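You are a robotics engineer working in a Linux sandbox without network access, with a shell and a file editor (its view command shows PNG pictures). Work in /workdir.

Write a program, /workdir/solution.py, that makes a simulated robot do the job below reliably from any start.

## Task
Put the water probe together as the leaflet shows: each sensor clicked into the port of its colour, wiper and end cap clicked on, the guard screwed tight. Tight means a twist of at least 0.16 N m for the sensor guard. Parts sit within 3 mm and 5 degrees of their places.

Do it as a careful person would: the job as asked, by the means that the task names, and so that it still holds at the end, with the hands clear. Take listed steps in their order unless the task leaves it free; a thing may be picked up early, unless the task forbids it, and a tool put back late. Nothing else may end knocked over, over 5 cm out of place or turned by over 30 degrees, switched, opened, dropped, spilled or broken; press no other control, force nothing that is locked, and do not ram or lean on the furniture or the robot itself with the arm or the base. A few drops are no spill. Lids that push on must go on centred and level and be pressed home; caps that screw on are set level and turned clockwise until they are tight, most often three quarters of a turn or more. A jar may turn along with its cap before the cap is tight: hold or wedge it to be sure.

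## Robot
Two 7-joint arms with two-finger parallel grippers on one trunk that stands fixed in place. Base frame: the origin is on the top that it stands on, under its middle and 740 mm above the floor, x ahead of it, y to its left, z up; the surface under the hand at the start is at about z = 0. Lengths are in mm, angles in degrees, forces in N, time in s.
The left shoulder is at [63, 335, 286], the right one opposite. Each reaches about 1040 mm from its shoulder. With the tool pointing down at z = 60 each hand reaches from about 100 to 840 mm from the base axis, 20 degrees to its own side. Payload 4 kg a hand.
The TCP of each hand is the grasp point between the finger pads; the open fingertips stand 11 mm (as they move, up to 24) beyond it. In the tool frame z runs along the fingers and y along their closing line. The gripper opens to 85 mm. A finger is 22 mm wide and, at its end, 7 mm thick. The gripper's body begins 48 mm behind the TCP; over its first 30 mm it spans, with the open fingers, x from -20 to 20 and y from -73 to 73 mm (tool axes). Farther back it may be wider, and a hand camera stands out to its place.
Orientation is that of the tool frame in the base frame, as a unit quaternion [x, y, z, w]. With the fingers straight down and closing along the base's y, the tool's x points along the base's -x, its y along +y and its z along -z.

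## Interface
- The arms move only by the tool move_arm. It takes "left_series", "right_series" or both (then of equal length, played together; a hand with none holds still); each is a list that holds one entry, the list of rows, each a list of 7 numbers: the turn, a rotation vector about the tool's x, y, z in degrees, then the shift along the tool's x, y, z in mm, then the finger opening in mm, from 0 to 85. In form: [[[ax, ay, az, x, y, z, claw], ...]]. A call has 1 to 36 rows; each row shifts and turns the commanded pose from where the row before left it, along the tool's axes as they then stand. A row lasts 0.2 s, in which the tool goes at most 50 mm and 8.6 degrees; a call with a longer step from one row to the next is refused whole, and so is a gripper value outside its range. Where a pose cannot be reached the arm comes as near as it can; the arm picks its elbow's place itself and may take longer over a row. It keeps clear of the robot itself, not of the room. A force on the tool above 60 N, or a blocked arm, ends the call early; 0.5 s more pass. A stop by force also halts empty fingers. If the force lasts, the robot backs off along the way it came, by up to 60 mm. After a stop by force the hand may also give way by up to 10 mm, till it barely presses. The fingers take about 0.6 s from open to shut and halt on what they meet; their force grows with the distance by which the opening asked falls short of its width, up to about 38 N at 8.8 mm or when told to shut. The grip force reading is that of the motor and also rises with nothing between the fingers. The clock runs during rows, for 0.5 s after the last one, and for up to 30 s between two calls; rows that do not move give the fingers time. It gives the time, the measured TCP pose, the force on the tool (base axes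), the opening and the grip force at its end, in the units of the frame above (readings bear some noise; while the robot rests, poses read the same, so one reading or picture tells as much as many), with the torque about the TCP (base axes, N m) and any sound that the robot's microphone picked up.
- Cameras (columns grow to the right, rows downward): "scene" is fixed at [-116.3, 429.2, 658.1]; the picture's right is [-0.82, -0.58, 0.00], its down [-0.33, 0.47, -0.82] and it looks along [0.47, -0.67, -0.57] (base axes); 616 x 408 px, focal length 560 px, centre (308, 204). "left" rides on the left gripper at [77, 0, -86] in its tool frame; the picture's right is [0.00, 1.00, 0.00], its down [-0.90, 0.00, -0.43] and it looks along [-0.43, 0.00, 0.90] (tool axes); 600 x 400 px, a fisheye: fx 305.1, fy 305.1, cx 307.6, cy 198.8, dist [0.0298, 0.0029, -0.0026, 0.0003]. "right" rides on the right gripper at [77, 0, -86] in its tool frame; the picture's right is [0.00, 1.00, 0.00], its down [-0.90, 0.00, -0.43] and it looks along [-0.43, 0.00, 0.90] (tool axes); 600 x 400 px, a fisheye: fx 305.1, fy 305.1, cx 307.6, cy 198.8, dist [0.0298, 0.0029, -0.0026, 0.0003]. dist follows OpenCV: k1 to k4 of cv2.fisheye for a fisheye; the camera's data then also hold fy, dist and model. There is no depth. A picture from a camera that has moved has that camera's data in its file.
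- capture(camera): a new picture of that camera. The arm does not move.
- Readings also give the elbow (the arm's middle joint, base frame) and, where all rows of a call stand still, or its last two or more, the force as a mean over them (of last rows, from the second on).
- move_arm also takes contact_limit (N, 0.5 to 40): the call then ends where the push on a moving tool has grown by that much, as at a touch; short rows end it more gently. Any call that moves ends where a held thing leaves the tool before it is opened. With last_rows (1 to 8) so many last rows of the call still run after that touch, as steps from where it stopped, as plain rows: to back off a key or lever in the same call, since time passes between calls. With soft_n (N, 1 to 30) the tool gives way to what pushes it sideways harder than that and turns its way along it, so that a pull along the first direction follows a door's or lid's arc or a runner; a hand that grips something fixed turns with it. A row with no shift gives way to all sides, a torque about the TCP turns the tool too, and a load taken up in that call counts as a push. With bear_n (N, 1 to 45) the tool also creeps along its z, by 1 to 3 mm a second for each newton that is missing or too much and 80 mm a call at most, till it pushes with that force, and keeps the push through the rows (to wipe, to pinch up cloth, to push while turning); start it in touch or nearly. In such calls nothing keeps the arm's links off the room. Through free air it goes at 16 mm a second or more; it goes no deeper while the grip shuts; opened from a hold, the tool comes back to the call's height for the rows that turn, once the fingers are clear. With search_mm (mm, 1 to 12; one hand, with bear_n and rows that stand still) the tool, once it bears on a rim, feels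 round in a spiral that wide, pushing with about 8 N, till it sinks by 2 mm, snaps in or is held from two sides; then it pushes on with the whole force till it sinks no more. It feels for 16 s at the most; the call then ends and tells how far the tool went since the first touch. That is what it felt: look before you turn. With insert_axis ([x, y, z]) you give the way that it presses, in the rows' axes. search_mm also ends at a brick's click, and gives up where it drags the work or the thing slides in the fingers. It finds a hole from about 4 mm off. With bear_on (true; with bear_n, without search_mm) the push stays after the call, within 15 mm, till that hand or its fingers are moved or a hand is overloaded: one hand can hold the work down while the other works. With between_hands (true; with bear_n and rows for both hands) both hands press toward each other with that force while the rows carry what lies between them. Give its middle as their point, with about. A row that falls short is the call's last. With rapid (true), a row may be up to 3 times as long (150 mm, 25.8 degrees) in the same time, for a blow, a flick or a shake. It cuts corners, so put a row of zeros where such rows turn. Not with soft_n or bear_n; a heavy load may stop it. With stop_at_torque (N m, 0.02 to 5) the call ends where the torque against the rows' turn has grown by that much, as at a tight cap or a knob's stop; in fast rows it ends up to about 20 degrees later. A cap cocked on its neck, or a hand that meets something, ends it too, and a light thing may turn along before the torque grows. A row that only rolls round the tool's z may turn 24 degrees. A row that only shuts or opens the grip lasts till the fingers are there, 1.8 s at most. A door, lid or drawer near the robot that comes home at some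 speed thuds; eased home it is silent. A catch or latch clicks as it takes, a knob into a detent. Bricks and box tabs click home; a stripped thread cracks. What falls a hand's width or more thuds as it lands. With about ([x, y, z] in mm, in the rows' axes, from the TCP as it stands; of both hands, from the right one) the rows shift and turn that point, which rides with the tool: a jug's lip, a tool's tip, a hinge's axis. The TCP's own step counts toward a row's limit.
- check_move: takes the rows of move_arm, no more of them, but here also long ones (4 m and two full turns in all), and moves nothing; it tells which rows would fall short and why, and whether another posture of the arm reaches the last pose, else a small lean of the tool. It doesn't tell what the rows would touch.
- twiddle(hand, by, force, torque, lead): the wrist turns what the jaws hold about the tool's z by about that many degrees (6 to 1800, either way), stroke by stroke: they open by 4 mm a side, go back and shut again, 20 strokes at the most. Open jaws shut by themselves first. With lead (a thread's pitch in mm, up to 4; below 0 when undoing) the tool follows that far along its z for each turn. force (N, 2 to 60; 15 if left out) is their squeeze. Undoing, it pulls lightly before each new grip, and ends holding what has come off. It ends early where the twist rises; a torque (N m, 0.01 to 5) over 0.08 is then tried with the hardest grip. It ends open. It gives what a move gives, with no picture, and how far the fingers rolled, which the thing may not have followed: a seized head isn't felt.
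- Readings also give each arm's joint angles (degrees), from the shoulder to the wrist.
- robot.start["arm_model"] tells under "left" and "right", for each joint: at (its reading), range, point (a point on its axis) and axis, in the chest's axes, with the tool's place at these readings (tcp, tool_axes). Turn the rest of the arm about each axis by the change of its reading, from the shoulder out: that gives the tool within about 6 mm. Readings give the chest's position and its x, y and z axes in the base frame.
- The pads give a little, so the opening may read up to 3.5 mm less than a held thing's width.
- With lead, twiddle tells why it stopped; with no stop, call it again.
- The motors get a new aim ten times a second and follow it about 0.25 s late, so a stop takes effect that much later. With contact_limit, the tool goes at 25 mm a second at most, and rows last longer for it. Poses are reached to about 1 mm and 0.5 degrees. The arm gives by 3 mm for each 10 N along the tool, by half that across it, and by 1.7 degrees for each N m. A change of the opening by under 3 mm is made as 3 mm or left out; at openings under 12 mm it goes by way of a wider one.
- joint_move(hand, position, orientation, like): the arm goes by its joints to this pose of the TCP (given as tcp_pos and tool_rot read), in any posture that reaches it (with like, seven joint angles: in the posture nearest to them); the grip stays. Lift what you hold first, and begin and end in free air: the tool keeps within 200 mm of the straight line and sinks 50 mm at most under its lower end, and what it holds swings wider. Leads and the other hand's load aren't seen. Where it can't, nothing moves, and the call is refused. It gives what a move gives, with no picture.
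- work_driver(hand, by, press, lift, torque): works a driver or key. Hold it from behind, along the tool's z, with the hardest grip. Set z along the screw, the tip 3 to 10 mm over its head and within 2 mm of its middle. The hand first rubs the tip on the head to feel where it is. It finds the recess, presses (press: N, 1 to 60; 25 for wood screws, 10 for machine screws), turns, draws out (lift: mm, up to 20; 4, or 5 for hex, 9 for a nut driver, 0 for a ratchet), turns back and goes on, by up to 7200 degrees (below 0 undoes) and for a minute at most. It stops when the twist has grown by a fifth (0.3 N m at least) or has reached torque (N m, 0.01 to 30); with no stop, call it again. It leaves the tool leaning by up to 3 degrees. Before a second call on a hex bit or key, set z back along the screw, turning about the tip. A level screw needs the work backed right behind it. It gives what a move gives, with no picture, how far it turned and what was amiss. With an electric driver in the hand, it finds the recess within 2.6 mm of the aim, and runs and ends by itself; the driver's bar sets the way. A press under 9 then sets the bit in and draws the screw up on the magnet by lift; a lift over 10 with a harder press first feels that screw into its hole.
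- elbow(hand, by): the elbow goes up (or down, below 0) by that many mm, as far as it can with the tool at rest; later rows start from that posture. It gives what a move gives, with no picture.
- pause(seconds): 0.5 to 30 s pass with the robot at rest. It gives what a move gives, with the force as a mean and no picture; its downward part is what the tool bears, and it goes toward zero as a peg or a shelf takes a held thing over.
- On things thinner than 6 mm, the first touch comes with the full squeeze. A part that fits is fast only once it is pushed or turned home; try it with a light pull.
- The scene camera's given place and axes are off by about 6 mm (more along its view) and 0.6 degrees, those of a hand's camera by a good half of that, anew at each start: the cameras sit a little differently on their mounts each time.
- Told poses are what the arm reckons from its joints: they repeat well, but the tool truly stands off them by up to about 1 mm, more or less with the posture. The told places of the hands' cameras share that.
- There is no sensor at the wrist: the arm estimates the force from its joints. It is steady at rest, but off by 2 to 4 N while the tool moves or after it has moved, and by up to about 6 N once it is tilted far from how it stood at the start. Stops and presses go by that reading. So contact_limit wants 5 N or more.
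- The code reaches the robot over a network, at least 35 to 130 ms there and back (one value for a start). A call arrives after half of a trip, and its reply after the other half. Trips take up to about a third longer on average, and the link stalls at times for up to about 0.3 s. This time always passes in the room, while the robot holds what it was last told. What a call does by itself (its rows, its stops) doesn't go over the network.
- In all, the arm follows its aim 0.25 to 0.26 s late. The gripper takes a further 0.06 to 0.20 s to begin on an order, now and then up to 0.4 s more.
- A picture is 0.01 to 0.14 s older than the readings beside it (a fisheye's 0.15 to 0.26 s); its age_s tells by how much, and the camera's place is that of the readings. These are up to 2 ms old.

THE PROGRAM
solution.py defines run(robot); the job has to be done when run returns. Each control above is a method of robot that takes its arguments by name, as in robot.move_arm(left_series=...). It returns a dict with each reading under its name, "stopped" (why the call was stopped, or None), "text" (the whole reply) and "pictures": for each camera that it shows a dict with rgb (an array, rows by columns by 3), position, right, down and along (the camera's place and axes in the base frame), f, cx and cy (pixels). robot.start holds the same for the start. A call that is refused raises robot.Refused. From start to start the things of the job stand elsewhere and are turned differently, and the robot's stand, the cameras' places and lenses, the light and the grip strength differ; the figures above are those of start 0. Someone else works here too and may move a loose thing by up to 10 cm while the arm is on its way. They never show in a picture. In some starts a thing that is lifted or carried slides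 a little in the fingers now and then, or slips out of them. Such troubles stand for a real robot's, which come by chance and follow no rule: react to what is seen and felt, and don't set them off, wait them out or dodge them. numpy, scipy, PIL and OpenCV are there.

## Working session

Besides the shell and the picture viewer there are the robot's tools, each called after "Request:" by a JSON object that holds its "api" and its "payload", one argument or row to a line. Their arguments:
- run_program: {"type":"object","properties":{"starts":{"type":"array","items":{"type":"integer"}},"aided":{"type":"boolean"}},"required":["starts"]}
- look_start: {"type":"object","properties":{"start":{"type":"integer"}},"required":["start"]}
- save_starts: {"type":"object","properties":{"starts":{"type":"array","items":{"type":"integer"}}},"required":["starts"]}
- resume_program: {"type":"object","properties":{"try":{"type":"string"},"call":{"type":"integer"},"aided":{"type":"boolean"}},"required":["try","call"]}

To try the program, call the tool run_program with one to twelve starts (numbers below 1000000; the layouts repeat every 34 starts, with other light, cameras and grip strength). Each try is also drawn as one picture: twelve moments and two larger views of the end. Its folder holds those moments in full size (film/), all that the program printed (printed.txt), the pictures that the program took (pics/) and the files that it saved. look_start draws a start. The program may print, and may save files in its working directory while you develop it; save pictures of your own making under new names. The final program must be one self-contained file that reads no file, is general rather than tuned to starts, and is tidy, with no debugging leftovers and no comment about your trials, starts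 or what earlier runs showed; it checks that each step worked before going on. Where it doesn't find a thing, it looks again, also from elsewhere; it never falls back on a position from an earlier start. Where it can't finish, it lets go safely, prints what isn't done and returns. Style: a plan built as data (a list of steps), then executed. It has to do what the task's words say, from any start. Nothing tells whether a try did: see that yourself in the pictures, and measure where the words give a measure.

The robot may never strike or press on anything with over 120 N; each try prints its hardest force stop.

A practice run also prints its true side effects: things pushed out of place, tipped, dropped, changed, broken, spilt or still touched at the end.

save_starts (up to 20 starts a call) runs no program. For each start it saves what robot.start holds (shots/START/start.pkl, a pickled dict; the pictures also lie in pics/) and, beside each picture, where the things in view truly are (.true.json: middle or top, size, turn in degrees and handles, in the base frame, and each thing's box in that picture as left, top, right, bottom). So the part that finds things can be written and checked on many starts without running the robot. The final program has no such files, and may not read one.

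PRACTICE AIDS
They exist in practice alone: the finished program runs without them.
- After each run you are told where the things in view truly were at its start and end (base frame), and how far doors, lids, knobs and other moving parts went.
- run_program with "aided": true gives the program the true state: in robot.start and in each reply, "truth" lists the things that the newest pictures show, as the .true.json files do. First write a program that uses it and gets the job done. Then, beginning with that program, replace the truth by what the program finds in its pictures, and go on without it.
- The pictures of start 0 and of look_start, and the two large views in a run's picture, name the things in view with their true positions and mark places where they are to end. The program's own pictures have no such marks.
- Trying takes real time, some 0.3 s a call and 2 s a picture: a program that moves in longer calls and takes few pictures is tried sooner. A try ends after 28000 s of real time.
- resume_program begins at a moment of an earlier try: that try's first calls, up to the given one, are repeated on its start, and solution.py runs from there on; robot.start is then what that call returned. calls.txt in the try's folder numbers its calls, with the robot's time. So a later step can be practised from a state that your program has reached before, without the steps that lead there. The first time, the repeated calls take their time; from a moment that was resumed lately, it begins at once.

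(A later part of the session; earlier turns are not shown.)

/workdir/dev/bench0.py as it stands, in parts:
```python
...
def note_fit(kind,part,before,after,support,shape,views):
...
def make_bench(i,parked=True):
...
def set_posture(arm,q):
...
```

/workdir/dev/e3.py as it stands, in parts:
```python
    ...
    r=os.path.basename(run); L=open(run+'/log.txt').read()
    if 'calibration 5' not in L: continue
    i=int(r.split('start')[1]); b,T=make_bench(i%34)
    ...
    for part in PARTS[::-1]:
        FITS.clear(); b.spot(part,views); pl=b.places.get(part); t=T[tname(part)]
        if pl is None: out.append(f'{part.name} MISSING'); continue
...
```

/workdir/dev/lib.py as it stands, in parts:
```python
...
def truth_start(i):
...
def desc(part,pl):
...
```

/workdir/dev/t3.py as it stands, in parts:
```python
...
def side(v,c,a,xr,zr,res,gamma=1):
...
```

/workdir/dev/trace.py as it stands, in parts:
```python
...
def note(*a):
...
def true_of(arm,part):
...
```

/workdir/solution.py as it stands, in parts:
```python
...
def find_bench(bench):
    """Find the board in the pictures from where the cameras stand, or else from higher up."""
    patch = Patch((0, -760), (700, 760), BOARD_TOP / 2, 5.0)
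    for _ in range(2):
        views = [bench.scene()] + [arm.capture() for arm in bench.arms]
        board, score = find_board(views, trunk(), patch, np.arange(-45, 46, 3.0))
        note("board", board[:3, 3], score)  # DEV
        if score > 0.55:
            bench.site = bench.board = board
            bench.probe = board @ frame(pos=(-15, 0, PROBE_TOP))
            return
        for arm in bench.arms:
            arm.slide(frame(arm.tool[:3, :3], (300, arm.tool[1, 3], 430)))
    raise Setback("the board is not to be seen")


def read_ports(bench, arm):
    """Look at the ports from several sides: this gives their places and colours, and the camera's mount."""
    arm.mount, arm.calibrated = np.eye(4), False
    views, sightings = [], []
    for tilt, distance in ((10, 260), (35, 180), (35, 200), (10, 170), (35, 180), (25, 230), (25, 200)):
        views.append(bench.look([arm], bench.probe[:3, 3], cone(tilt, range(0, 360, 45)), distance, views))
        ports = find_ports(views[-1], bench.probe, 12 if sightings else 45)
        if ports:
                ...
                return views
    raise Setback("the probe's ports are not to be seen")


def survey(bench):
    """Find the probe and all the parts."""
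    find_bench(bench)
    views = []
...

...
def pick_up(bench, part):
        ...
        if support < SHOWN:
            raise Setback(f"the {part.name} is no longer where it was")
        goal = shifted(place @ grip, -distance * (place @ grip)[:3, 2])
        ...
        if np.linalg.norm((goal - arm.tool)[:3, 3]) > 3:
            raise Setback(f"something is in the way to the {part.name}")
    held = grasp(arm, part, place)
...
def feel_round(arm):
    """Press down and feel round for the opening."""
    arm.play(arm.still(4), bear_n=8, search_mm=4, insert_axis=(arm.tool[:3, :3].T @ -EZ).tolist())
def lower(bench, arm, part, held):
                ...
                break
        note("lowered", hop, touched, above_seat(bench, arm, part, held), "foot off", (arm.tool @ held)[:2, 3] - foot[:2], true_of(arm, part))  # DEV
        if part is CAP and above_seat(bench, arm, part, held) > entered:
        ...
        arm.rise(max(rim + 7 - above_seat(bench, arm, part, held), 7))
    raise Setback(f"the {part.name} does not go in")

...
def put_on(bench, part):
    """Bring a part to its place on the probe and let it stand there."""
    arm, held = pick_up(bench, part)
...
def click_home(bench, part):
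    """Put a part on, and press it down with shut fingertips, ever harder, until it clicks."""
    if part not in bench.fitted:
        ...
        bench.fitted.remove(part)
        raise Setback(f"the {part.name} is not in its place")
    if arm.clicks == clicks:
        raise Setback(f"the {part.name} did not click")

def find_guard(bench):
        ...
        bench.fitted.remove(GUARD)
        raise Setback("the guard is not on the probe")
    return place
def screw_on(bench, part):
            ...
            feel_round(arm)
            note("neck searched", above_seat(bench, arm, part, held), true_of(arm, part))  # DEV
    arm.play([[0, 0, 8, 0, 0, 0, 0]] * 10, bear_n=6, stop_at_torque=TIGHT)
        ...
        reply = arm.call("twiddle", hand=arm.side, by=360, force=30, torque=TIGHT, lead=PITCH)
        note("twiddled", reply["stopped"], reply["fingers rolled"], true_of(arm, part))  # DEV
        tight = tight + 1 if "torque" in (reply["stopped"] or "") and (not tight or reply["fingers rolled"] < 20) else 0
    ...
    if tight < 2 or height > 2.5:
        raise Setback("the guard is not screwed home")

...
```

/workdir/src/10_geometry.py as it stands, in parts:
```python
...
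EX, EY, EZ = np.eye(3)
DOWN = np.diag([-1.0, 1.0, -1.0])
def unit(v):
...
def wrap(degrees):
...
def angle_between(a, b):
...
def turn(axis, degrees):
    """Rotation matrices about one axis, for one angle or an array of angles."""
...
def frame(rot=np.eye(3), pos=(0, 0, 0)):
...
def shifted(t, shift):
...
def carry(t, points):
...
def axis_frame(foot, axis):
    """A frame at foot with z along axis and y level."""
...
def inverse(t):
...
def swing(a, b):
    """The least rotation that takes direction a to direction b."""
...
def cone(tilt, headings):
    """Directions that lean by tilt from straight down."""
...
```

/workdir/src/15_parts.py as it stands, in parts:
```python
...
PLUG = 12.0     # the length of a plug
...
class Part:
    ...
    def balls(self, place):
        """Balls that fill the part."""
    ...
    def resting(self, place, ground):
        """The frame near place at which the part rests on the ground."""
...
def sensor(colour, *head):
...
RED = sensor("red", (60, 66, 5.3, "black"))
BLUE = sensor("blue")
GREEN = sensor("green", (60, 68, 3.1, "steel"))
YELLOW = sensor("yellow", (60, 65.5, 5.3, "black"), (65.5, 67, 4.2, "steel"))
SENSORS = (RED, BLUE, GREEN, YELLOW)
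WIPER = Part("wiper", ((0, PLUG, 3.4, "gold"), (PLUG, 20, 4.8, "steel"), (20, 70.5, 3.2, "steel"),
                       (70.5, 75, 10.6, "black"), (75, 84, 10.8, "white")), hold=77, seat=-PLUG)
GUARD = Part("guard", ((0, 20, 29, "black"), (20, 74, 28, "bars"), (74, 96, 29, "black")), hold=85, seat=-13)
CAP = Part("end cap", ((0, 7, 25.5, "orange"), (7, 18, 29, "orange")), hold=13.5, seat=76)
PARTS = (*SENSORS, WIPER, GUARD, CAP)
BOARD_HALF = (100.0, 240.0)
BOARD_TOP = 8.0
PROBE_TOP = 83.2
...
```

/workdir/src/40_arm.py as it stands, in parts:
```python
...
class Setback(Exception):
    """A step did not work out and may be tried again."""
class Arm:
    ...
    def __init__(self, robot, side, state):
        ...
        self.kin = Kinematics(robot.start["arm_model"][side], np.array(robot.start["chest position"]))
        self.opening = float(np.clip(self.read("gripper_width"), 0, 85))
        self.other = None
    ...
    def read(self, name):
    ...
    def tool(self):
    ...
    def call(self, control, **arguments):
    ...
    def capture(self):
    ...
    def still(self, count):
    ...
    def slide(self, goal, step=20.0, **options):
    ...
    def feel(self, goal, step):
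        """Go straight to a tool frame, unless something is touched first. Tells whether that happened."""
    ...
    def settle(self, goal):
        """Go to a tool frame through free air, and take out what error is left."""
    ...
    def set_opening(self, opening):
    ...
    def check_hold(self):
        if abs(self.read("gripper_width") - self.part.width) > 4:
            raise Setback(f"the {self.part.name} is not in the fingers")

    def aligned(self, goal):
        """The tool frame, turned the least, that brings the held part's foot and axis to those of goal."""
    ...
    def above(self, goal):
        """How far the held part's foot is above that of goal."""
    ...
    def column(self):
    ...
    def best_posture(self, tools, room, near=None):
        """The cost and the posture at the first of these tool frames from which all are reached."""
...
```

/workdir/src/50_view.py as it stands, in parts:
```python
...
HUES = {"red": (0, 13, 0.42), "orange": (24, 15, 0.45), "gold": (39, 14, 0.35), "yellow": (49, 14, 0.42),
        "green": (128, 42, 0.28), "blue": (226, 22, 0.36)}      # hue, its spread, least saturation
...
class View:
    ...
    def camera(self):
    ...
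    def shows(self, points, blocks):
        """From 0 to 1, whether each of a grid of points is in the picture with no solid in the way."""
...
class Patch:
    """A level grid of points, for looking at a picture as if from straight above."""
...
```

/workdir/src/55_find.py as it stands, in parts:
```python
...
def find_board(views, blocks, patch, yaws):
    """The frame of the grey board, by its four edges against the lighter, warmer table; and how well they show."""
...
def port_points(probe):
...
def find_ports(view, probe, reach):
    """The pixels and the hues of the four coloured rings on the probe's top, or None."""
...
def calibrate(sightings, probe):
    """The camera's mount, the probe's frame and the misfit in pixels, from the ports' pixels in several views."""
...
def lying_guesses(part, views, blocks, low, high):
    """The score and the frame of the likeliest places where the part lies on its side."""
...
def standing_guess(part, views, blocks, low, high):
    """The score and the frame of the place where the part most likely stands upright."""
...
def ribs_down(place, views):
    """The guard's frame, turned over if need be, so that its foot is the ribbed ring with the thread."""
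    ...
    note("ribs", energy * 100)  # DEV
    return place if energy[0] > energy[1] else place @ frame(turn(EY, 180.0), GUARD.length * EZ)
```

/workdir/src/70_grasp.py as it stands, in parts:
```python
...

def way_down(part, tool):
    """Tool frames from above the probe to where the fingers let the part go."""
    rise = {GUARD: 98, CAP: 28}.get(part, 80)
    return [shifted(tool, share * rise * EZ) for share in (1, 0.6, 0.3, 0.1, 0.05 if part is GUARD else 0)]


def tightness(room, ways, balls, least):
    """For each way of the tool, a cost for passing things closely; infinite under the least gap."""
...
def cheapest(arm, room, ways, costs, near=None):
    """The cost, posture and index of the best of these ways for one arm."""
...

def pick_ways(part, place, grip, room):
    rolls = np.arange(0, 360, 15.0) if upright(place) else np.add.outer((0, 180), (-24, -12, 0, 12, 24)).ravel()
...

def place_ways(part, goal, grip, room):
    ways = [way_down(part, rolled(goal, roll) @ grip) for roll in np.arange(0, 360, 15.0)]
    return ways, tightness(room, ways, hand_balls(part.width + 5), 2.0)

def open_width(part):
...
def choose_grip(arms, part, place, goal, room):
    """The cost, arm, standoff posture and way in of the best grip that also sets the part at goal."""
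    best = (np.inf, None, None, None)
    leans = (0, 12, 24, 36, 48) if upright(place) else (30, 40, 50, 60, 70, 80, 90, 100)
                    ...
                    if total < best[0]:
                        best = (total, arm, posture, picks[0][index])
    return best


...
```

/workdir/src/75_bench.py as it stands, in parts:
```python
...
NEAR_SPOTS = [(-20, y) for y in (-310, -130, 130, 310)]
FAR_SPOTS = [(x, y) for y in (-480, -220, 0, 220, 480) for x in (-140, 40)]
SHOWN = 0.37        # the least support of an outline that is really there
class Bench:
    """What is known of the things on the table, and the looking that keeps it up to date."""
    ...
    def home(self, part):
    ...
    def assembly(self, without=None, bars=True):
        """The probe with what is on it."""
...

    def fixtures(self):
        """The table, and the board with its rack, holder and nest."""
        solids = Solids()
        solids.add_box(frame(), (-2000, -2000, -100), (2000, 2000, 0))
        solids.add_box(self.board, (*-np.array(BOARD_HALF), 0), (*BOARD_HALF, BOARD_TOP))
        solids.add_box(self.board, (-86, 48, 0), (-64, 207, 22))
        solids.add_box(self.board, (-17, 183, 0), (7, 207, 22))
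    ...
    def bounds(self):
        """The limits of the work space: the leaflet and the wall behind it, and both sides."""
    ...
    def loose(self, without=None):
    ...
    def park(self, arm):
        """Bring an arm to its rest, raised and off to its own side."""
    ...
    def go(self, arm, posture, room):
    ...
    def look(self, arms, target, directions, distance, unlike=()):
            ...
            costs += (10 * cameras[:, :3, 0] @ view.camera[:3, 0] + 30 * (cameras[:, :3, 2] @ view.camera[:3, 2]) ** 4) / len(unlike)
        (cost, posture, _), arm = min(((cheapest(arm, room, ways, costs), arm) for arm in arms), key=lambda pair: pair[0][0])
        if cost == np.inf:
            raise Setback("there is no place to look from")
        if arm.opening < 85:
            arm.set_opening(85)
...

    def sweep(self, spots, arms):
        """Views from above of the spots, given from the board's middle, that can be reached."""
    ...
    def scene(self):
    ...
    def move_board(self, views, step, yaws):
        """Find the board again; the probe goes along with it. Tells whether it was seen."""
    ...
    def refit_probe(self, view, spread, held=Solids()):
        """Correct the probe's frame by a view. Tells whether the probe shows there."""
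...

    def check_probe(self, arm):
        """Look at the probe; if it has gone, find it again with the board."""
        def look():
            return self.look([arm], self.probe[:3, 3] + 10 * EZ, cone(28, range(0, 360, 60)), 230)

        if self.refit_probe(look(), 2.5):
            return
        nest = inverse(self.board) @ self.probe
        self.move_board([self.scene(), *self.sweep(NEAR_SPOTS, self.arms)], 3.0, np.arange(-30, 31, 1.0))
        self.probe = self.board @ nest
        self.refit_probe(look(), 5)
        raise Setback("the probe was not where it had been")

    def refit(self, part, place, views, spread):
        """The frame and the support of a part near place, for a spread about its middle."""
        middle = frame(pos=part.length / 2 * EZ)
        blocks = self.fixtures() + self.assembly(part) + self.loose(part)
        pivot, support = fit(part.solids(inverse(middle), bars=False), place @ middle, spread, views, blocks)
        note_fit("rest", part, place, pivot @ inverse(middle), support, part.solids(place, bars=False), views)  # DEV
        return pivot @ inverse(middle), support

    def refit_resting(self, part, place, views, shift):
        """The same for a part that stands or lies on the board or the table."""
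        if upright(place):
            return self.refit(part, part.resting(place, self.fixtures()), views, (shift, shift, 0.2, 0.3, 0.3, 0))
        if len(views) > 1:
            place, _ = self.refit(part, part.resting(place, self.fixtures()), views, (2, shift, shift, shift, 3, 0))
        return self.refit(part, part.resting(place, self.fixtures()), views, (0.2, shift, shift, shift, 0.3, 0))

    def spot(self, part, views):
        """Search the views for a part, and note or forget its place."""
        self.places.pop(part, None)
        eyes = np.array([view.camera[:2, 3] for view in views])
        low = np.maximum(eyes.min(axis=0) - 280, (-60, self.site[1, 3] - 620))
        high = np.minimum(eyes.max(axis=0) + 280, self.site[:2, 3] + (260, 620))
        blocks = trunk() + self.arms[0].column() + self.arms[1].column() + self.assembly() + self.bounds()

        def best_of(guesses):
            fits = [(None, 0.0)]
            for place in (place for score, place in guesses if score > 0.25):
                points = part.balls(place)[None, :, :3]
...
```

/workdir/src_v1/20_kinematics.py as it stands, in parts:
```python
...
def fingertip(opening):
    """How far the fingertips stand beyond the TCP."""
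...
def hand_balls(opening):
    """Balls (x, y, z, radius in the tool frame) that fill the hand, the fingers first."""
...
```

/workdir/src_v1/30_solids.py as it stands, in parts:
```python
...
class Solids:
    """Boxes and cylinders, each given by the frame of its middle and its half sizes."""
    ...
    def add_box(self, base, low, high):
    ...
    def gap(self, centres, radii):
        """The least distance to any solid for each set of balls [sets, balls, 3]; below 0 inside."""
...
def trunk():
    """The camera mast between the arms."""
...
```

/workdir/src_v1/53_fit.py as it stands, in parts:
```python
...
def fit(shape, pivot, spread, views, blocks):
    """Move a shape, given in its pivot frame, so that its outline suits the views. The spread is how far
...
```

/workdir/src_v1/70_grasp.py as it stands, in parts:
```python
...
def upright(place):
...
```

```bash
cd /workdir; cat > src/80_steps.py <<'E'
# ---------------------------------------------------------------- handling a part

FIRM = (0.5, 0.5, 0.5, 0.6, 0.8, 0)     # the spread of a held part that has not slid
SLID = (1.5, 0.6, 5, 1, 6, 0)
HOPS = [(0, 0), (2, 0), (-2, 0), (0, 2), (0, -2), (4, 0), (-4, 0), (2, 2), (-2, -2), (2, -2), (-2, 2)]


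def grasp(arm, part, place):
    """Shut the fingers on a part, which they centre between them."""
    held = inverse(arm.tool) @ place
    rot = swing(held[:3, 2], held[:3, 2] * (1, 0, 1)) @ held[:3, :3]
    arm.set_opening(0)
    arm.part, arm.held = part, frame(rot, carry(held, part.hold * EZ) * (1, 0, 1) - part.hold * rot[:, 2])
    arm.check_hold()


def reach(arm, goal, part):
    """Bring the open fingers to a tool frame near a part."""
    if arm.feel(goal, 5) and arm.feel(goal, 5) and np.linalg.norm((goal - arm.tool)[:3, 3]) > 3:
        raise Setback(f"something is in the way to the {part.name}")


def pick_up(bench, part, goal):
    """Lift a part with a grip that can set it at goal. Returns the arm."""
    place = bench.places[part]
    arm, way = choose_grip(bench.arms, part, place, goal, bench.room(part))
    grip = inverse(place) @ way[-1]
    note("grip", arm.side, "lean", angle_between(-grip[:3, 2], EZ), grip[2, 0], carry(inverse(grip), part.hold * EZ))  # DEV
    bench.check_probe(arm)
    arm.set_opening(open_width(part))
    bench.go(arm, arm.best_posture([way[0], way[-1]], bench.room(part))[1], bench.room())
    for distance, shift in ((22, 2.0), (0, 1.0)):
        place, support = bench.refit_resting(part, place, [arm.capture()], shift)
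        if support < SHOWN - 0.04:
            raise Setback(f"the {part.name} is no longer where it was")
        reach(arm, place @ grip @ frame(pos=-distance * EZ), part)
    grasp(arm, part, place)
    bench.origin, bench.state["clicked"] = bench.places.pop(part), False
    arm.rise(45)
    arm.check_hold()
    return arm


def measure(arm, view, blocks, spread, pitch=0.0):
    """The held part's frame in the tool's as a view shows it, and the support."""
    place = arm.tool @ arm.held
    along, across = place[:3, 2], unit(np.cross(arm.tool[:3, 1], place[:3, 2]))
    pivot = frame(np.array([across, np.cross(along, across), along]).T, carry(place, arm.part.hold * EZ))
    local = inverse(pivot) @ place
    pivot, support = fit(arm.part.solids(local, bars=False), pivot @ frame(turn(EY, pitch)), spread, [view], blocks)
    note_fit("held", arm.part, place, pivot @ local, support, arm.part.solids(place, bars=False), [view])  # DEV
    return inverse(arm.tool) @ pivot @ local, support


def has_slid(bench, arm):
    """Look at the held part, and take up any slide in the fingers. Tells whether there was one."""
    view, blocks = arm.capture(), bench.assembly(arm.part)
    arm.check_hold()
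    _, firm = measure(arm, view, blocks, FIRM)
    held, support = measure(arm, view, blocks, SLID)
    if support < SHOWN:
        held, support = max([(held, support)] + [measure(arm, view, blocks, SLID, pitch) for pitch in (-30, -15, 15, 30)],
                            key=lambda result: result[1])
    slid = support > max(firm + 0.03, SHOWN) and np.linalg.norm((held - arm.held)[:3, 3]) > 2.5
    if slid:
        note("SLID", (held - arm.held)[:3, 3], angle_between(held[:3, 2], arm.held[:3, 2]))  # DEV
        arm.held = held
    return slid


def hover(bench, arm, goal, gap):
    """Carry the held part to above goal, in a way that leaves the fingers a gap there."""
    for _ in range(4):
        room = bench.room()
        _, posture, _ = cheapest(arm, room, *place_ways(arm.part, goal, inverse(arm.held), room, gap))
        bench.go(arm, posture, room)
        if not has_slid(bench, arm):
            return
    raise Setback(f"the {arm.part.name} keeps sliding in the fingers")


def aim(bench, arm, goal):
    """Where to send the held part's foot so that it comes to goal, by a picture of it from just above."""
    view, part = arm.capture(), arm.part
    held, support = measure(arm, view, bench.assembly(part), FIRM)
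    if support > SHOWN - 0.07:
        goal = shifted(goal, arm.tool[:3, :3] @ (arm.held - held)[:3, 3] * (1, 1, 0))
    before = bench.home(part)
    if part is not GUARD and np.linalg.norm((goal - before)[:3, 3]) < 10:
        bench.refit_probe(view, 1.0, part.solids(arm.tool @ arm.held))
    return shifted(goal, (bench.home(part) - before)[:3, 3])


def sink(arm, goal):
    """Lower the held part towards goal until it stands on something."""
    for _ in range(3):
        before = arm.above(goal)
        if not arm.feel(arm.aligned(goal), 2.5) or before - arm.above(goal) < 1.5 or arm.above(goal) < 4:
            break


def feel_round(arm):
    """Press down and feel round for the opening."""
    arm.play(arm.still(4), bear_n=8, search_mm=4, insert_axis=(arm.tool[:3, :3].T @ -EZ).tolist())


def set_down(bench, arm, goal, depth, gap=2.0):
    """Lower the held part into a place of some depth; where it stands up on the rim, try a little to the side."""
    part, probe = arm.part, bench.probe
    hover(bench, arm, goal, gap)
    for hop in HOPS:
        arm.feel(arm.aligned(shifted(goal, (depth + 12) * EZ)), 5)
        across = unit(arm.tool[:3, 1] * (1, 1, 0))
        bench.probe = probe
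        spot = shifted(aim(bench, arm, goal), hop[0] * np.cross(across, EZ) + hop[1] * across)
        arm.settle(arm.aligned(shifted(spot, (depth + 4) * EZ)))
        sink(arm, shifted(spot, -2 * EZ))
        note("lowered", hop, arm.above(goal), "foot off", (arm.tool @ arm.held - spot)[:2, 3], true_of(arm, part))  # DEV
        if part is CAP and depth and arm.above(goal) > 3.5:
            feel_round(arm)
            note("searched", arm.above(goal), true_of(arm, part))  # DEV
        arm.check_hold()
        if arm.above(goal) < max(depth / 2, 4):
            return
        arm.rise(hover_height(part) - arm.above(goal))
        if has_slid(bench, arm):
            hover(bench, arm, goal, gap)
    raise Setback(f"the {part.name} does not go in")


def let_go(arm, part):
    arm.set_opening(part.width + (5 if part in SENSORS else 9 if part is WIPER else 24))
    arm.part = None
    arm.rise(45)


def put_on(bench, part):
    """Bring a part to its place on the probe and let it stand there."""
    if part not in bench.fitted:
        bench.locate(part)
    if part not in bench.fitted:
        arm = pick_up(bench, part, bench.home(part))
        goal = shifted(bench.home(part), THREAD_START * (part is GUARD) * EZ)
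        set_down(bench, arm, goal, {GUARD: 72, CAP: 7}.get(part, PLUG))
        bench.fitted.append(part)
        let_go(arm, part)


def come_above(bench, part, point, opening, yaws, height):
    """Bring a hand, pointing down, to some height above a point of a part on the probe. Returns its arm."""
    ways = [[frame(turn(EZ, yaw) @ DOWN, point + rise * EZ) for rise in (height, 0)] for yaw in yaws]
    room = bench.room(part)
    arm, posture = cheapest_arm(bench.arms, room, ways, tightness(room, ways, hand_balls(opening), 1.0))
    arm.set_opening(opening)
    bench.go(arm, posture, bench.room())
    return arm


# ---------------------------------------------------------------- the steps

THREAD_START = 6.0      # how far the guard stands above its seat before it is turned
NECK = 13.0             # the same where it stands on the rim of the probe's neck
PITCH = 2.0
TIGHT = 0.3             # N m


def find_bench(bench):
    """Find the board in the pictures from where the cameras stand, or else from higher up."""
    patch = Patch((0, -760), (700, 760), BOARD_TOP / 2, 5.0)
    for _ in range(2):
        views = [bench.scene()] + [arm.capture() for arm in bench.arms]
        board, score = find_board(views, trunk(), patch, np.arange(-45, 46, 3.0))
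        note("board", board[:3, 3], score)  # DEV
        if score > 0.55:
            bench.site = bench.board = board
            bench.probe = board @ frame(pos=(-15, 0, PROBE_TOP))
            return
        for arm in bench.arms:
            arm.slide(frame(arm.tool[:3, :3], (300, arm.tool[1, 3], 430)))
    raise Setback("the board is not to be seen")


def read_ports(bench, arm):
    """Look at the ports from several sides: this gives their places and colours, and the camera's mount."""
    arm.mount, arm.calibrated = np.eye(4), False
    views, sightings = [], []
    for tilt, distance in ((10, 260), (35, 180), (35, 200), (10, 170), (35, 180), (25, 230), (25, 200)):
        views.append(bench.look([arm], bench.probe[:3, 3], cone(tilt, range(0, 360, 45)), distance, views))
        ports = find_ports(views[-1], bench.probe, 12 if sightings else 45)
        if ports:
            sightings.append((views[-1], ports[0]))
            mount, bench.probe, misfit = calibrate(sightings, bench.probe)
            note("calibration", len(sightings), mount[:3, 3], bench.probe[:3, 3], misfit, ports[1])  # DEV
            if len(sightings) >= 5 and misfit < 1.2:
                arm.mount, arm.calibrated = mount, True
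                order = min(permutations(sensor.port for sensor in SENSORS),
                            key=lambda order: np.abs(wrap(ports[1] - [HUES[colour][0] for colour in order])).sum())
                bench.ports.update(zip(order, port_points(np.eye(4))))
                return views
    raise Setback("the probe's ports are not to be seen")


def survey(bench):
    """Find the probe and all the parts."""
    find_bench(bench)
    clear_hands(bench)
    views = []
    for arm in bench.arms:
        views += read_ports(bench, arm)
        views += bench.sweep([spot for spot in NEAR_SPOTS if spot[1] * arm.kin.shoulder[1] > 0], [arm])
    bench.move_board(views, 2.0, np.arange(-4, 4.1, 0.5))
    bench.site = bench.board
    bench.spot_all(views)


def click_home(bench, part):
    """Put a part on, and press it down with shut fingertips, ever harder, until it clicks."""
    put_on(bench, part)
    top = carry(bench.home(part), (part.length + fingertip(0)) * EZ)
    arm = come_above(bench, part, top, 0, range(0, 360, 15), 30)
    for height, step in ((8, 5), (-7, 2)):
        arm.feel(frame(arm.tool[:3, :3], top + height * EZ), step)
    note("touched", arm.tool[2, 3] - top[2])  # DEV
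    for force in (16, 24, 31, 38, 45):
        if arm.tool[2, 3] > top[2] - 4 and not bench.state["clicked"]:
            arm.play(arm.still(8), bear_n=force)
    height = arm.tool[2, 3] - top[2]
    note("pressed", bench.state["clicked"], force, height, true_of(arm, part))  # DEV
    arm.rise(50)
    if abs(height) > 4:
        bench.fitted.remove(part)
        raise Setback(f"the {part.name} is not in its place")
    if not bench.state["clicked"]:
        raise Setback(f"the {part.name} did not click")


def take_guard(bench):
    """Take the guard, where it stands round the sensors, by its upper ring from above. Returns the arm,
    and how far the highest point of its foot stood above its seat."""
    place = bench.find_on_probe(GUARD)
    if place is None:
        raise Setback("the guard is not on the probe")
    ring = carry(place, GUARD.hold * EZ)
    lean = (ring - bench.probe[:3, 3]) * (1, 1, 0)
    yaws = np.degrees(np.arctan2(lean[1], lean[0])) + np.arange(90, 450, 180 if np.linalg.norm(lean) > 3 else 30)
    arm = come_above(bench, GUARD, ring + 10 * EZ, 85, yaws, 45)
    closer, support = bench.refit(GUARD, place, [arm.capture()], (1, 1, 0.3, 0.5, 0.5, 0))
    place = closer if support > SHOWN else place
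    foot, ring = place[:3, 3], carry(place, GUARD.hold * EZ)
    across = arm.tool[:3, 1]
    reach(arm, frame(arm.tool[:3, :3], ring + 10 * EZ - across * np.clip((ring - foot) @ across, -8, 8)), GUARD)
    grasp(arm, GUARD, place)
    return arm, foot[2] - bench.home(GUARD)[2, 3] + GUARD.width / 2 * np.hypot(*place[:2, 2])


def set_on_thread(bench, arm):
    """Lift the guard off the rim of the neck, and lower it again, level and centred."""
    seat = bench.home(GUARD)
    arm.rise(NECK + 3 - arm.above(seat), 3)
    spot = aim(bench, arm, seat)
    arm.settle(arm.aligned(shifted(spot, (NECK + 3) * EZ)))
    sink(arm, shifted(spot, (THREAD_START - 2) * EZ))
    note("neck", arm.above(seat), true_of(arm, GUARD))  # DEV
    if arm.above(seat) > (THREAD_START + NECK) / 2:
        feel_round(arm)
        note("neck searched", arm.above(seat), true_of(arm, GUARD))  # DEV
    arm.play([[0, 0, 8, 0, 0, 0, 0]] * 8, bear_n=6, stop_at_torque=TIGHT)
    note("neck turned", arm.above(seat), true_of(arm, GUARD))  # DEV


def screw_on(bench, part):
    """Put the guard on, set it level on its thread, and turn it until it is tight."""
    put_on(bench, part)
    for _ in range(4):
        arm, height = take_guard(bench)
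        note("guard stands at", height)  # DEV
        if height < NECK - 2.7:
            break
        set_on_thread(bench, arm)
        let_go(arm, part)
    else:
        raise Setback("the guard does not go over the neck")
    arm.play([[0, 0, 8, 0, 0, 0, 0]] * 5, bear_n=6, stop_at_torque=TIGHT)
    stops = 0
    for _ in range(7):
        reply = arm.call("twiddle", hand=arm.side, by=360, force=30, torque=TIGHT, lead=PITCH)
        note("twiddled", reply["stopped"], reply["fingers rolled"], true_of(arm, part), true_of(arm, None))  # DEV
        stops = stops + 1 if "torque" in (reply["stopped"] or "") else 0
        tight = stops > 1 and reply["fingers rolled"] < 20
        if tight:
            break
    let_go(arm, part)
    place = bench.find_on_probe(part)
    if not tight or place is None or place[2, 3] > bench.home(part)[2, 3] + 3.5:
        raise Setback("the guard is not screwed home")


def clear_hands(bench):
    for arm in bench.arms:
        bench.park(arm)


def back_off(bench):
    """Put back what is held, and raise the hands."""
    for arm in bench.arms:
        part = arm.part
        if part and part not in bench.fitted:
            with suppress(Setback):
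                arm.rise(np.clip(hover_height(part) - arm.above(bench.home(part)), 0, 100))
                arm.check_hold()
                set_down(bench, arm, bench.origin, part.plug * upright(bench.origin), gap=-1.0)
            with suppress(Setback):
                arm.check_hold()
                sink(arm, shifted(arm.tool @ arm.held, -arm.above(bench.origin) * EZ))
                bench.places[part] = bench.origin
        arm.part = None
        if arm.tool[2, 3] < 250:
            if arm.read("gripper_width") > 4:
                arm.set_opening(min(arm.read("gripper_width") + 8, 85))
            arm.rise(50)


E
cat > src/90_run.py <<'E'
# ---------------------------------------------------------------- the plan

ATTEMPTS = 6
PLAN = [
    ("find the probe and its parts", survey, ()),
    ("click in the red sensor", click_home, (RED,)),
    ("click in the blue sensor", click_home, (BLUE,)),
    ("click in the green sensor", click_home, (GREEN,)),
    ("click in the yellow sensor", click_home, (YELLOW,)),
    ("click in the wiper", click_home, (WIPER,)),
    ("screw the guard tight", screw_on, (GUARD,)),
    ("click on the end cap", click_home, (CAP,)),
    ("take the hands clear", clear_hands, ()),
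]


def carry_out(bench, name, action, arguments):
    """Try one step until it has worked, looking the bench over again after a setback. Tells whether it did."""
    for attempt in range(ATTEMPTS):
        try:
            note("STEP", name)  # DEV
            if attempt and arguments:
                bench.look_over()
            action(bench, *arguments)
            print(f"Done: {name}.")
            return True
        except Setback as setback:
            print(f"Setback, trying to {name}: {setback}.")
            note("SETBACK", setback)  # DEV
            with suppress(Setback):
                back_off(bench)
    return False


def run(robot):
    bench = Bench(robot)
    for index, step in enumerate(PLAN):
        if not carry_out(bench, *step):
            print("Not done: " + "; ".join(name for name, _, _ in PLAN[index:]) + ".")
            return
    print("The probe is put together.")
E
python - <<'E'
p='src/70_grasp.py'; s=open(p).read()
s=s.replace('''def way_down(part, tool):
    """Tool frames from above the probe to where the fingers let the part go."""
    rise = {GUARD: 98, CAP: 28}.get(part, 80)
    return [shifted(tool, share * rise * EZ) for share in (1, 0.6, 0.3, 0.1, 0.05 if part is GUARD else 0)]
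''','''def hover_height(part):
    """How high over its place a part is clear of all that is on the probe."""
    return {GUARD: 95, CAP: 28}.get(part, 80)


def way_down(part, tool):
    """Tool frames from above a part's place to where the fingers let it go."""
    return [shifted(tool, share * hover_height(part) * EZ) for share in (1, 0.6, 0.3, 0.1, 0)]
''')
s=s.replace('''def pick_ways(''','''def cheapest_arm(arms, room, ways, costs):
    """The arm and the posture for the best of these ways."""
    (cost, posture, _), arm = min(((cheapest(arm, room, ways, costs), arm) for arm in arms), key=lambda pair: pair[0][0])
    if cost == np.inf:
        raise Setback("no hand can get there")
    return arm, posture


def pick_ways(''')
s=s.replace('''def place_ways(part, goal, grip, room):''','''def place_ways(part, goal, grip, room, gap=2.0):''').replace("hand_balls(part.width + 5), 2.0)","hand_balls(part.width + 5), gap)")
s=s.replace('''    """The cost, arm, standoff posture and way in of the best grip that also sets the part at goal."""
    best = (np.inf, None, None, None)''','''    """The arm and the way in of the best grip that also sets the part at goal."""
    best = (np.inf, None, None)''')
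s=s.replace('''best = (total, arm, posture, picks[0][index])
    return best
''','''best = (total, arm, picks[0][index])
    note("grip cost", best[0])  # DEV
    if best[0] == np.inf:
        raise Setback(f"there is no way to grip the {part.name}")
    return best[1:]
''')
open(p,'w').write(s)

p='src/55_find.py'; s=open(p).read()
s=s.replace("else place @ frame(turn(EY, 180.0), GUARD.length * EZ)","else axis_frame(carry(place, GUARD.length * EZ), -place[:3, 2])")
open(p,'w').write(s)

p='src/40_arm.py'; s=open(p).read()
s=s.replace('''        if abs(self.read("gripper_width") - self.part.width) > 4:
            raise Setback(f"the {self.part.name} is not in the fingers")''','''        part = self.part
        if not part or abs(self.read("gripper_width") - part.width) > 4:
            self.part = None
            raise Setback("the part is not in the fingers")''')
open(p,'w').write(s)

p='src/75_bench.py'; s=open(p).read()
s=s.replace('''        (cost, posture, _), arm = min(((cheapest(arm, room, ways, costs), arm) for arm in arms), key=lambda pair: pair[0][0])
        if cost == np.inf:
            raise Setback("there is no place to look from")
''','''        arm, posture = cheapest_arm(arms, room, ways, costs)
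''')
s=s.replace('''    def sweep(self, spots, arms):''','''    def look_twice(self, target, tilt, distance):
        """Two views of target from different sides, by the same camera."""
        directions = cone(tilt, range(0, 360, 60))
        first = self.look(self.arms, target, directions, distance)
        return [first, self.look([first.arm], target, directions, distance, [first])]

    def sweep(self, spots, arms):''')
s=s.replace('''    def fixtures(self):
        """The table, and the board with its rack, holder and nest."""
        solids = Solids()
        solids.add_box(frame(), (-2000, -2000, -100), (2000, 2000, 0))
        solids.add_box(self.board, (*-np.array(BOARD_HALF), 0), (*BOARD_HALF, BOARD_TOP))
''','''    def ground(self):
        """The table and the board."""
        solids = Solids()
        solids.add_box(frame(), (-2000, -2000, -100), (2000, 2000, 0))
        solids.add_box(self.board, (*-np.array(BOARD_HALF), 0), (*BOARD_HALF, BOARD_TOP))
        return solids

    def fixtures(self):
        """The same with the board's rack, holder and nest."""
        solids = self.ground()
''')
i=s.index("    def check_probe(self, arm):")
s=s[:i]+'''    def check_probe(self, arm):
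        """Look at the probe; if it has gone, find it again with the board."""
        def look():
            return self.look([arm], self.probe[:3, 3] + 10 * EZ, cone(28, range(0, 360, 60)), 230)

        if self.refit_probe(look(), 2.5):
            return
        nest = inverse(self.board) @ self.probe
        self.move_board([self.scene(), *self.sweep(NEAR_SPOTS, self.arms)], 3.0, np.arange(-30, 31, 1.0))
        self.probe = self.board @ nest
        self.refit_probe(look(), 5)
        raise Setback("the probe was not where it had been")

    def refit(self, part, place, views, spread):
        """The frame and the support of a part near place, for a spread about its middle."""
        middle = frame(pos=part.length / 2 * EZ)
        blocks = self.fixtures() + self.assembly(part) + self.loose(part)
        pivot, support = fit(part.solids(inverse(middle), bars=False), place @ middle, spread, views, blocks)
        note_fit("rest", part, place, pivot @ inverse(middle), support, part.solids(place, bars=False), views)  # DEV
        return pivot @ inverse(middle), support

    def refit_resting(self, part, place, views, shift):
        """The same for a part that stands or lies on the board or the table."""
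        if upright(place):
            return self.refit(part, part.resting(place, self.fixtures() if part.plug else self.ground()), views,
                              (shift, shift, 0.2, 0.3, 0.3, 0))
        if len(views) > 1:
            place, _ = self.refit(part, part.resting(place, self.ground()), views, (2, shift, shift, shift, 3, 0))
        return self.refit(part, part.resting(place, self.ground()), views, (0.2, shift, shift, shift, 0.3, 0))

    def spot(self, part, views):
        """The frame at which the views show a part, or None."""
        eyes = np.array([view.camera[:2, 3] for view in views])
        low = np.maximum(eyes.min(axis=0) - 280, (-60, self.site[1, 3] - 620))
        high = np.minimum(eyes.max(axis=0) + 280, self.site[:2, 3] + (260, 620))
        blocks = trunk() + self.arms[0].column() + self.arms[1].column() + self.assembly() + self.bounds()

        def best_of(guesses):
            fits = [(None, 0.0)]
            for place in (place for score, place in guesses if score > 0.25):
                points = part.balls(place)[None, :, :3]
                worth = [view.shows(points, blocks).mean() ** 2 / np.linalg.norm(view.camera[:3, 3] - place[:3, 3])
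                         for view in views]
                fits.append(self.refit_resting(part, place, [views[i] for i in np.argsort(worth)[-4:]], 5))
            return max(fits, key=lambda result: result[1])

        fits = [best_of([standing_guess(part, views, blocks, low, high)])]
        if fits[0][1] < SHOWN + 0.08 and part is not CAP:
            fits.append(best_of(lying_guesses(part, views, blocks, low, high)))
            if part is GUARD and fits[1][1] > 0:
                fits.append(best_of([(1, fits[1][0] @ frame(pos=along * EZ)) for along in (-20, 20)]))
        place, support = max(fits, key=lambda result: result[1])
        return place if support > SHOWN - 0.07 else None

    def spot_all(self, views):
        for part in PARTS[::-1]:
            place = None if part in self.fitted or not views else self.spot(part, views)
            if place is not None:
                self.places[part] = place

    def look_over(self):
        """See anew where the probe and the loose parts are."""
        views = self.sweep(NEAR_SPOTS, self.arms)
        if views:
            self.check_probe(views[-1].arm)
        self.spot_all(views)

    def find_on_probe(self, part):
        """The frame of a part at or just above its place on the probe, or None. Notes whether it is there."""
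        rise, play = (6, 5) if part is GUARD else (1, 1)
        place = shifted(self.home(part), rise * EZ)
        views = self.look_twice(carry(place, 0.6 * part.length * EZ), 30, 220)
        place, support = self.refit(part, place, views, (play, play, play, 4, 4, 0))
        self.fitted = [other for other in self.fitted if other is not part] + [part] * (support > SHOWN)
        return place if support > SHOWN else None

    def locate(self, part):
        """Find a part from close by, searching ever wider if it is not where it was."""
        if part not in self.places and self.origin is not None and self.find_on_probe(part) is not None:
            return
        for spots in (None, None, NEAR_SPOTS, None, None, FAR_SPOTS, None, None):
            views = self.sweep(spots, self.arms) if spots else []
            if not spots and part in self.places:
                views = self.look_twice(carry(self.places[part], part.length / 2 * EZ), 24, 200)
                place, support = self.refit_resting(part, self.places.pop(part), views, 4)
                if support > SHOWN:
                    self.places[part] = ribs_down(place, views) if part is GUARD else place
                    return
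            place = self.spot(part, views) if views else None
            if place is not None:
                self.places[part] = place
        raise Setback(f"the {part.name} is nowhere to be seen")


'''
open(p,'w').write(s)
E
sed -i 's/FITS.clear(); b.spot(part,views); pl=b.places.get(part)/FITS.clear(); pl=b.spot(part,views); b.places.update({part:pl} if pl is not None else {})/' dev/e3.py
bash dev/build.sh
cat > dev/g1.py <<'E'
# choose_grip on all layouts from truth
exec(open('dev/bench0.py').read())
def true_place(b,part,t,flip=1):
    c=np.array(t['centre'],float)
    if t['tilt']<10: return frame(pos=(*c[:2],c[2]-part.length/2))
    a=turn(EZ,t['yaw']+AOFF)@turn(EY,float(t['tilt']))@EZ
    return axis_frame(c-part.length/2*a,a)
AOFF=0
if __name__=='__main__':
  for i in range(34):
    T=truth_start(i); print(i,T['probe body']['centre'][:2],[(n,T[n]['centre'],T[n]['yaw'],T[n]['tilt']) if n in T else n+' -' for n in ('wiper','sensor guard')], T.get('end cap',{}).get('centre'))
E
python dev/g1.py | cut -c1-170; ls dev
```

```text
0 [272.0, -170.0] [('wiper', [254.0, 17.0, 16.0], -178.0, 84), ('sensor guard', [221.0, -260.0, 37.0], 149.0, 90)] [334.0, -281.0, 17.0]
1 [272.0, 230.0] [('wiper', [302.0, 352.0, 16.0], 93.0, 84), ('sensor guard', [215.0, -1.0, 37.0], -90.0, 89)] [343.0, 101.0, 17.0]
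2 [222.0, 180.0] [('wiper', [235.0, 317.0, 16.0], 109.0, 84), ('sensor guard', [175.0, 60.0, 37.0], -178.0, 90)] [273.0, 40.0, 17.0]
3 [272.0, -170.0] [('wiper', [182.0, 79.0, 12.0], 143.0, 77), ('sensor guard', [230.0, -321.0, 37.0], 151.0, 90)] [376.0, -205.0, 17.0]
4 [272.0, 30.0] [('wiper', [295.0, 259.0, 12.0], 137.0, 92), ('sensor guard', [171.0, -188.0, 35.0], 180.0, 83)] [366.0, -158.0, 17.0]
5 [272.0, 230.0] [('wiper', [305.0, 291.0, 16.0], 102.0, 84), ('sensor guard', [212.0, 88.0, 37.0], 121.0, 90)] [358.0, 61.0, 17.0]
6 [272.0, 30.0] [('wiper', [310.0, 158.0, 16.0], 109.0, 84), ('sensor guard', [206.0, -54.0, 37.0], 171.0, 90)] [365.0, 74.0, 17.0]
7 [272.0, 130.0] [('wiper', [321.0, 219.0, 16.0], -17.0, 84), ('sensor guard', [241.0, 21.0, 37.0], -146.0, 90)] [357.0, 78.0, 17.0]
8 [272.0, 230.0] [('wiper', [275.0, 302.0, 16.0], -159.0, 84), ('sensor guard', [254.0, 151.0, 37.0], -120.0, 90)] [363.0, 101.0, 17.0]
9 [272.0, 130.0] [('wiper', [260.0, 394.0, 12.0], -20.0, 92), ('sensor guard', [263.0, 36.0, 37.0], -150.0, 90)] [325.0, 235.0, 17.0]
10 [272.0, -170.0] [('wiper', [307.0, 75.0, 12.0], -13.0, 78), ('sensor guard', [260.0, -425.0, 35.0], -90.0, 83)] [324.0, -258.0, 17.0]
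11 [272.0, -170.0] [('wiper', [261.0, -233.0, 16.0], -143.0, 84), ('sensor guard', [300.0, -385.0, 37.0], -130.0, 90)] [363.0, -231.0, 17.0]
12 [272.0, -170.0] [('wiper', [244.0, 68.0, 12.0], 44.0, 92), ('sensor guard', [207.0, -334.0, 37.0], 180.0, 90)] [359.0, -207.0, 17.0]
13 [272.0, 130.0] [('wiper', [303.0, 333.0, 16.0], 165.0, 84), ('sensor guard', [279.0, 230.0, 37.0], -97.0, 90)] [347.0, 73.0, 17.0]
14 [272.0, 30.0] [('wiper', [298.0, 265.0, 13.0], 66.0, 78), ('sensor guard', [195.0, -148.0, 37.0], -180.0, 89)] [360.0, 103.0, 17.0]
15 [272.0, -170.0] [('wiper', [187.0, -225.0, 12.0], 177.0, 78), ('sensor guard', [318.0, -401.0, 37.0], -90.0, 89)] [353.0, -293.0, 17.0]
16 [272.0, 130.0] [('wiper', [297.0, 75.0, 16.0], -121.0, 84), ('sensor guard', [184.0, -71.0, 37.0], 180.0, 81)] [348.0, 224.0, 17.0]
17 [272.0, 230.0] [('wiper', [295.0, 390.0, 16.0], 127.0, 84), ('sensor guard', [206.0, 48.0, 37.0], 180.0, 90)] [323.0, 61.0, 17.0]
18 [272.0, 230.0] [('wiper', [296.0, 410.0, 16.0], 83.0, 84), ('sensor guard', [307.0, 309.0, 37.0], -162.0, 90)] [368.0, 93.0, 17.0]
19 [272.0, 30.0] [('wiper', [284.0, 89.0, 16.0], 133.0, 84), ('sensor guard', [205.0, -145.0, 37.0], 173.0, 90)] [349.0, 67.0, 17.0]
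20 [272.0, 230.0] [('wiper', [258.0, 514.0, 8.0], -112.0, 84), ('sensor guard', [308.0, 332.0, 37.0], 151.0, 90)] [330.0, 86.0, 17.0]
21 [272.0, 230.0] [('wiper', [273.0, 466.0, 12.0], 74.0, 92), ('sensor guard', [294.0, 120.0, 37.0], -149.0, 90)] [354.0, 265.0, 17.0]
22 [272.0, 230.0] [('wiper', [302.0, 435.0, 16.0], 6.0, 84), ('sensor guard', [302.0, 318.0, 37.0], 177.0, 90)] [346.0, 66.0, 17.0]
23 [272.0, 230.0] [('wiper', [314.0, 441.0, 16.0], 137.0, 84), ('sensor guard', [260.0, 115.0, 37.0], 142.0, 90)] [349.0, 69.0, 17.0]
24 [272.0, -170.0] [('wiper', [243.0, -16.0, 16.0], 167.0, 84), ('sensor guard', [208.0, -301.0, 37.0], 149.0, 90)] [349.0, -287.0, 17.0]
25 [272.0, 30.0] [('wiper', [299.0, 152.0, 16.0], 98.0, 84), ('sensor guard', [224.0, -223.0, 35.0], -90.0, 98)] [368.0, 48.0, 17.0]
26 [272.0, 230.0] [('wiper', [311.0, 388.0, 16.0], -52.0, 84), ('sensor guard', [257.0, 118.0, 37.0], 110.0, 90)] [352.0, 100.0, 17.0]
27 [272.0, 30.0] [('wiper', [236.0, -33.0, 16.0], 91.0, 84), ('sensor guard', [367.0, -195.0, 37.0], -1.0, 90)] [353.0, 40.0, 17.0]
28 [272.0, 230.0] [('wiper', [263.0, 354.0, 16.0], -91.0, 84), ('sensor guard', [210.0, 84.0, 37.0], -170.0, 90)] [343.0, 115.0, 17.0]
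29 [272.0, -170.0] [('wiper', [199.0, 88.0, 8.0], -136.0, 84), ('sensor guard', [223.0, -303.0, 37.0], -172.0, 90)] [363.0, -183.0, 17.0]
30 [272.0, -170.0] [('wiper', [359.0, 71.0, 12.0], 108.0, 78), ('sensor guard', [360.0, -401.0, 37.0], -90.0, 91)] [325.0, -269.0, 17.0]
31 [272.0, 30.0] [('wiper', [302.0, 268.0, 12.0], 118.0, 92), ('sensor guard', [206.0, -152.0, 37.0], 180.0, 89)] [354.0, -173.0, 17.0]
32 [272.0, -170.0] [('wiper', [233.0, 68.0, 12.0], 89.0, 92), ('sensor guard', [231.0, -276.0, 37.0], 131.0, 90)] [344.0, -281.0, 17.0]
33 [272.0, 130.0] [('wiper', [295.0, 290.0, 16.0], 69.0, 84), ('sensor guard', [181.0, 48.0, 36.0], -180.0, 99)] [360.0, 73.0, 17.0]
aid.py
b1.py
b2.py
base0.py
bench0.py
build.sh
cam0.py
cands.pkl
e1.py
e1b.py
e2.py
e3.py
e4.py
g1.py
kin.py
kin0.py
lib.py
mk.sh
mont.py
mountL0.pkl
mounts.pkl
ports.pkl
s1.py
s2.py
s3.py
s4.py
s5.py
t1.py
t2.py
t3.py
trace.py
```

```bash
cd /workdir; cat > dev/g2.py <<'E'
# choose_grip on displaced layouts
exec(open('dev/bench0.py').read())
def note(*a):
    global COST
    if a[0]=='grip cost': COST=a[1]
def lying(b,part,c,head):
    a=turn(EZ,head)@EX; return part.resting(axis_frame(np.array([*c[:2],30.])-part.length/2*a,a),b.ground())
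def free(b,part,pl,gap=3):
    B=part.balls(pl); fx=b.fixtures(); S=Solids(fx.boxes[2:],fx.cylinders,fx.colours)+b.assembly()+b.loose(part)+b.bounds()+trunk()+b.arms[0].column()+b.arms[1].column()
    return S.gap(B[None,:,:3],B[:,3])[0]>gap
def scatter(b,part,c,r,rng,stand=False):
    while True:
        d=rng.uniform(0,r)*(turn(EZ,rng.uniform(0,360))@EX)
        pl=part.resting(frame(pos=np.array(c)+d),b.ground()) if stand else lying(b,part,np.array(c)+d,rng.uniform(0,360))
        if free(b,part,pl): return pl
def park(b):
    for arm in b.arms:
        arm.travel=lambda q,room,arm=arm: set_posture(arm,q)
        b.park(arm)
def layout(i,seed,r):
    rng=np.random.default_rng(seed); b,T=make_bench(i)
    for s in SENSORS:
        c=T[s.name]['centre']; b.places[s]=frame(pos=(*c[:2],10))
    b.places[CAP]=scatter(b,CAP,T['end cap']['centre'],r,rng,True)
    b.places[GUARD]=scatter(b,GUARD,T['sensor guard']['centre'],max(r,10),rng)
    b.places[WIPER]=scatter(b,WIPER,T['wiper']['centre'],max(r,10),rng)
    park(b); return b,rng
def goal_of(b,part): return b.home(part)
if __name__=='__main__':
  mode=sys.argv[1]
  for seed in range(int(sys.argv[2]),int(sys.argv[3])):
    b,rng=layout(seed%34,seed,100 if mode=='far' else 5); out=[]; t0=time.process_time()
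    for part in PARTS:
        if mode=='drop':
            if part not in SENSORS: break
            b.places[part]=scatter(b,part,b.probe[:3,3]+(0,60,0),130,rng)
        try:
            arm,way=choose_grip(b.arms,part,b.places[part],goal_of(b,part),b.room(part)); out.append(f'{part.name[:3]} {arm.side[0]}{COST:.0f}')
        except Setback: out.append(f'{part.name[:3]} NONE[{desc(part,b.places[part]).split("foot")[0]}{desc(part,b.places[part]).split("head")[1]}]')
        del b.places[part]; b.fitted.append(part)
    print(mode,seed,b.probe[:2,3],f'{time.process_time()-t0:.0f}s',*out,flush=True)
E
export OMP_NUM_THREADS=1 OPENBLAS_NUM_THREADS=1
nohup sh -c 'python dev/g2.py near 0 34; python dev/g2.py far 0 34; python dev/g2.py drop 0 17' > /tmp/g2.txt 2>&1 &
sleep 45; cat /tmp/g2.txt
```

```text
near 0 [ 272. -170.] 12s red l17 blu r35 gre r27 yel r31 wip NONE[c[246.8  11.3  15.8] -97.4] gua r41 end l35
near 1 [272. 230.] 15s red l31 blu l47 gre l50 yel r75 wip l102 gua l65 end r26
near 2 [222. 180.] 16s red r40 blu l67 gre l66 yel r141 wip l84 gua NONE[c[181.8  64.4  37. ] -144.0] end r25
```

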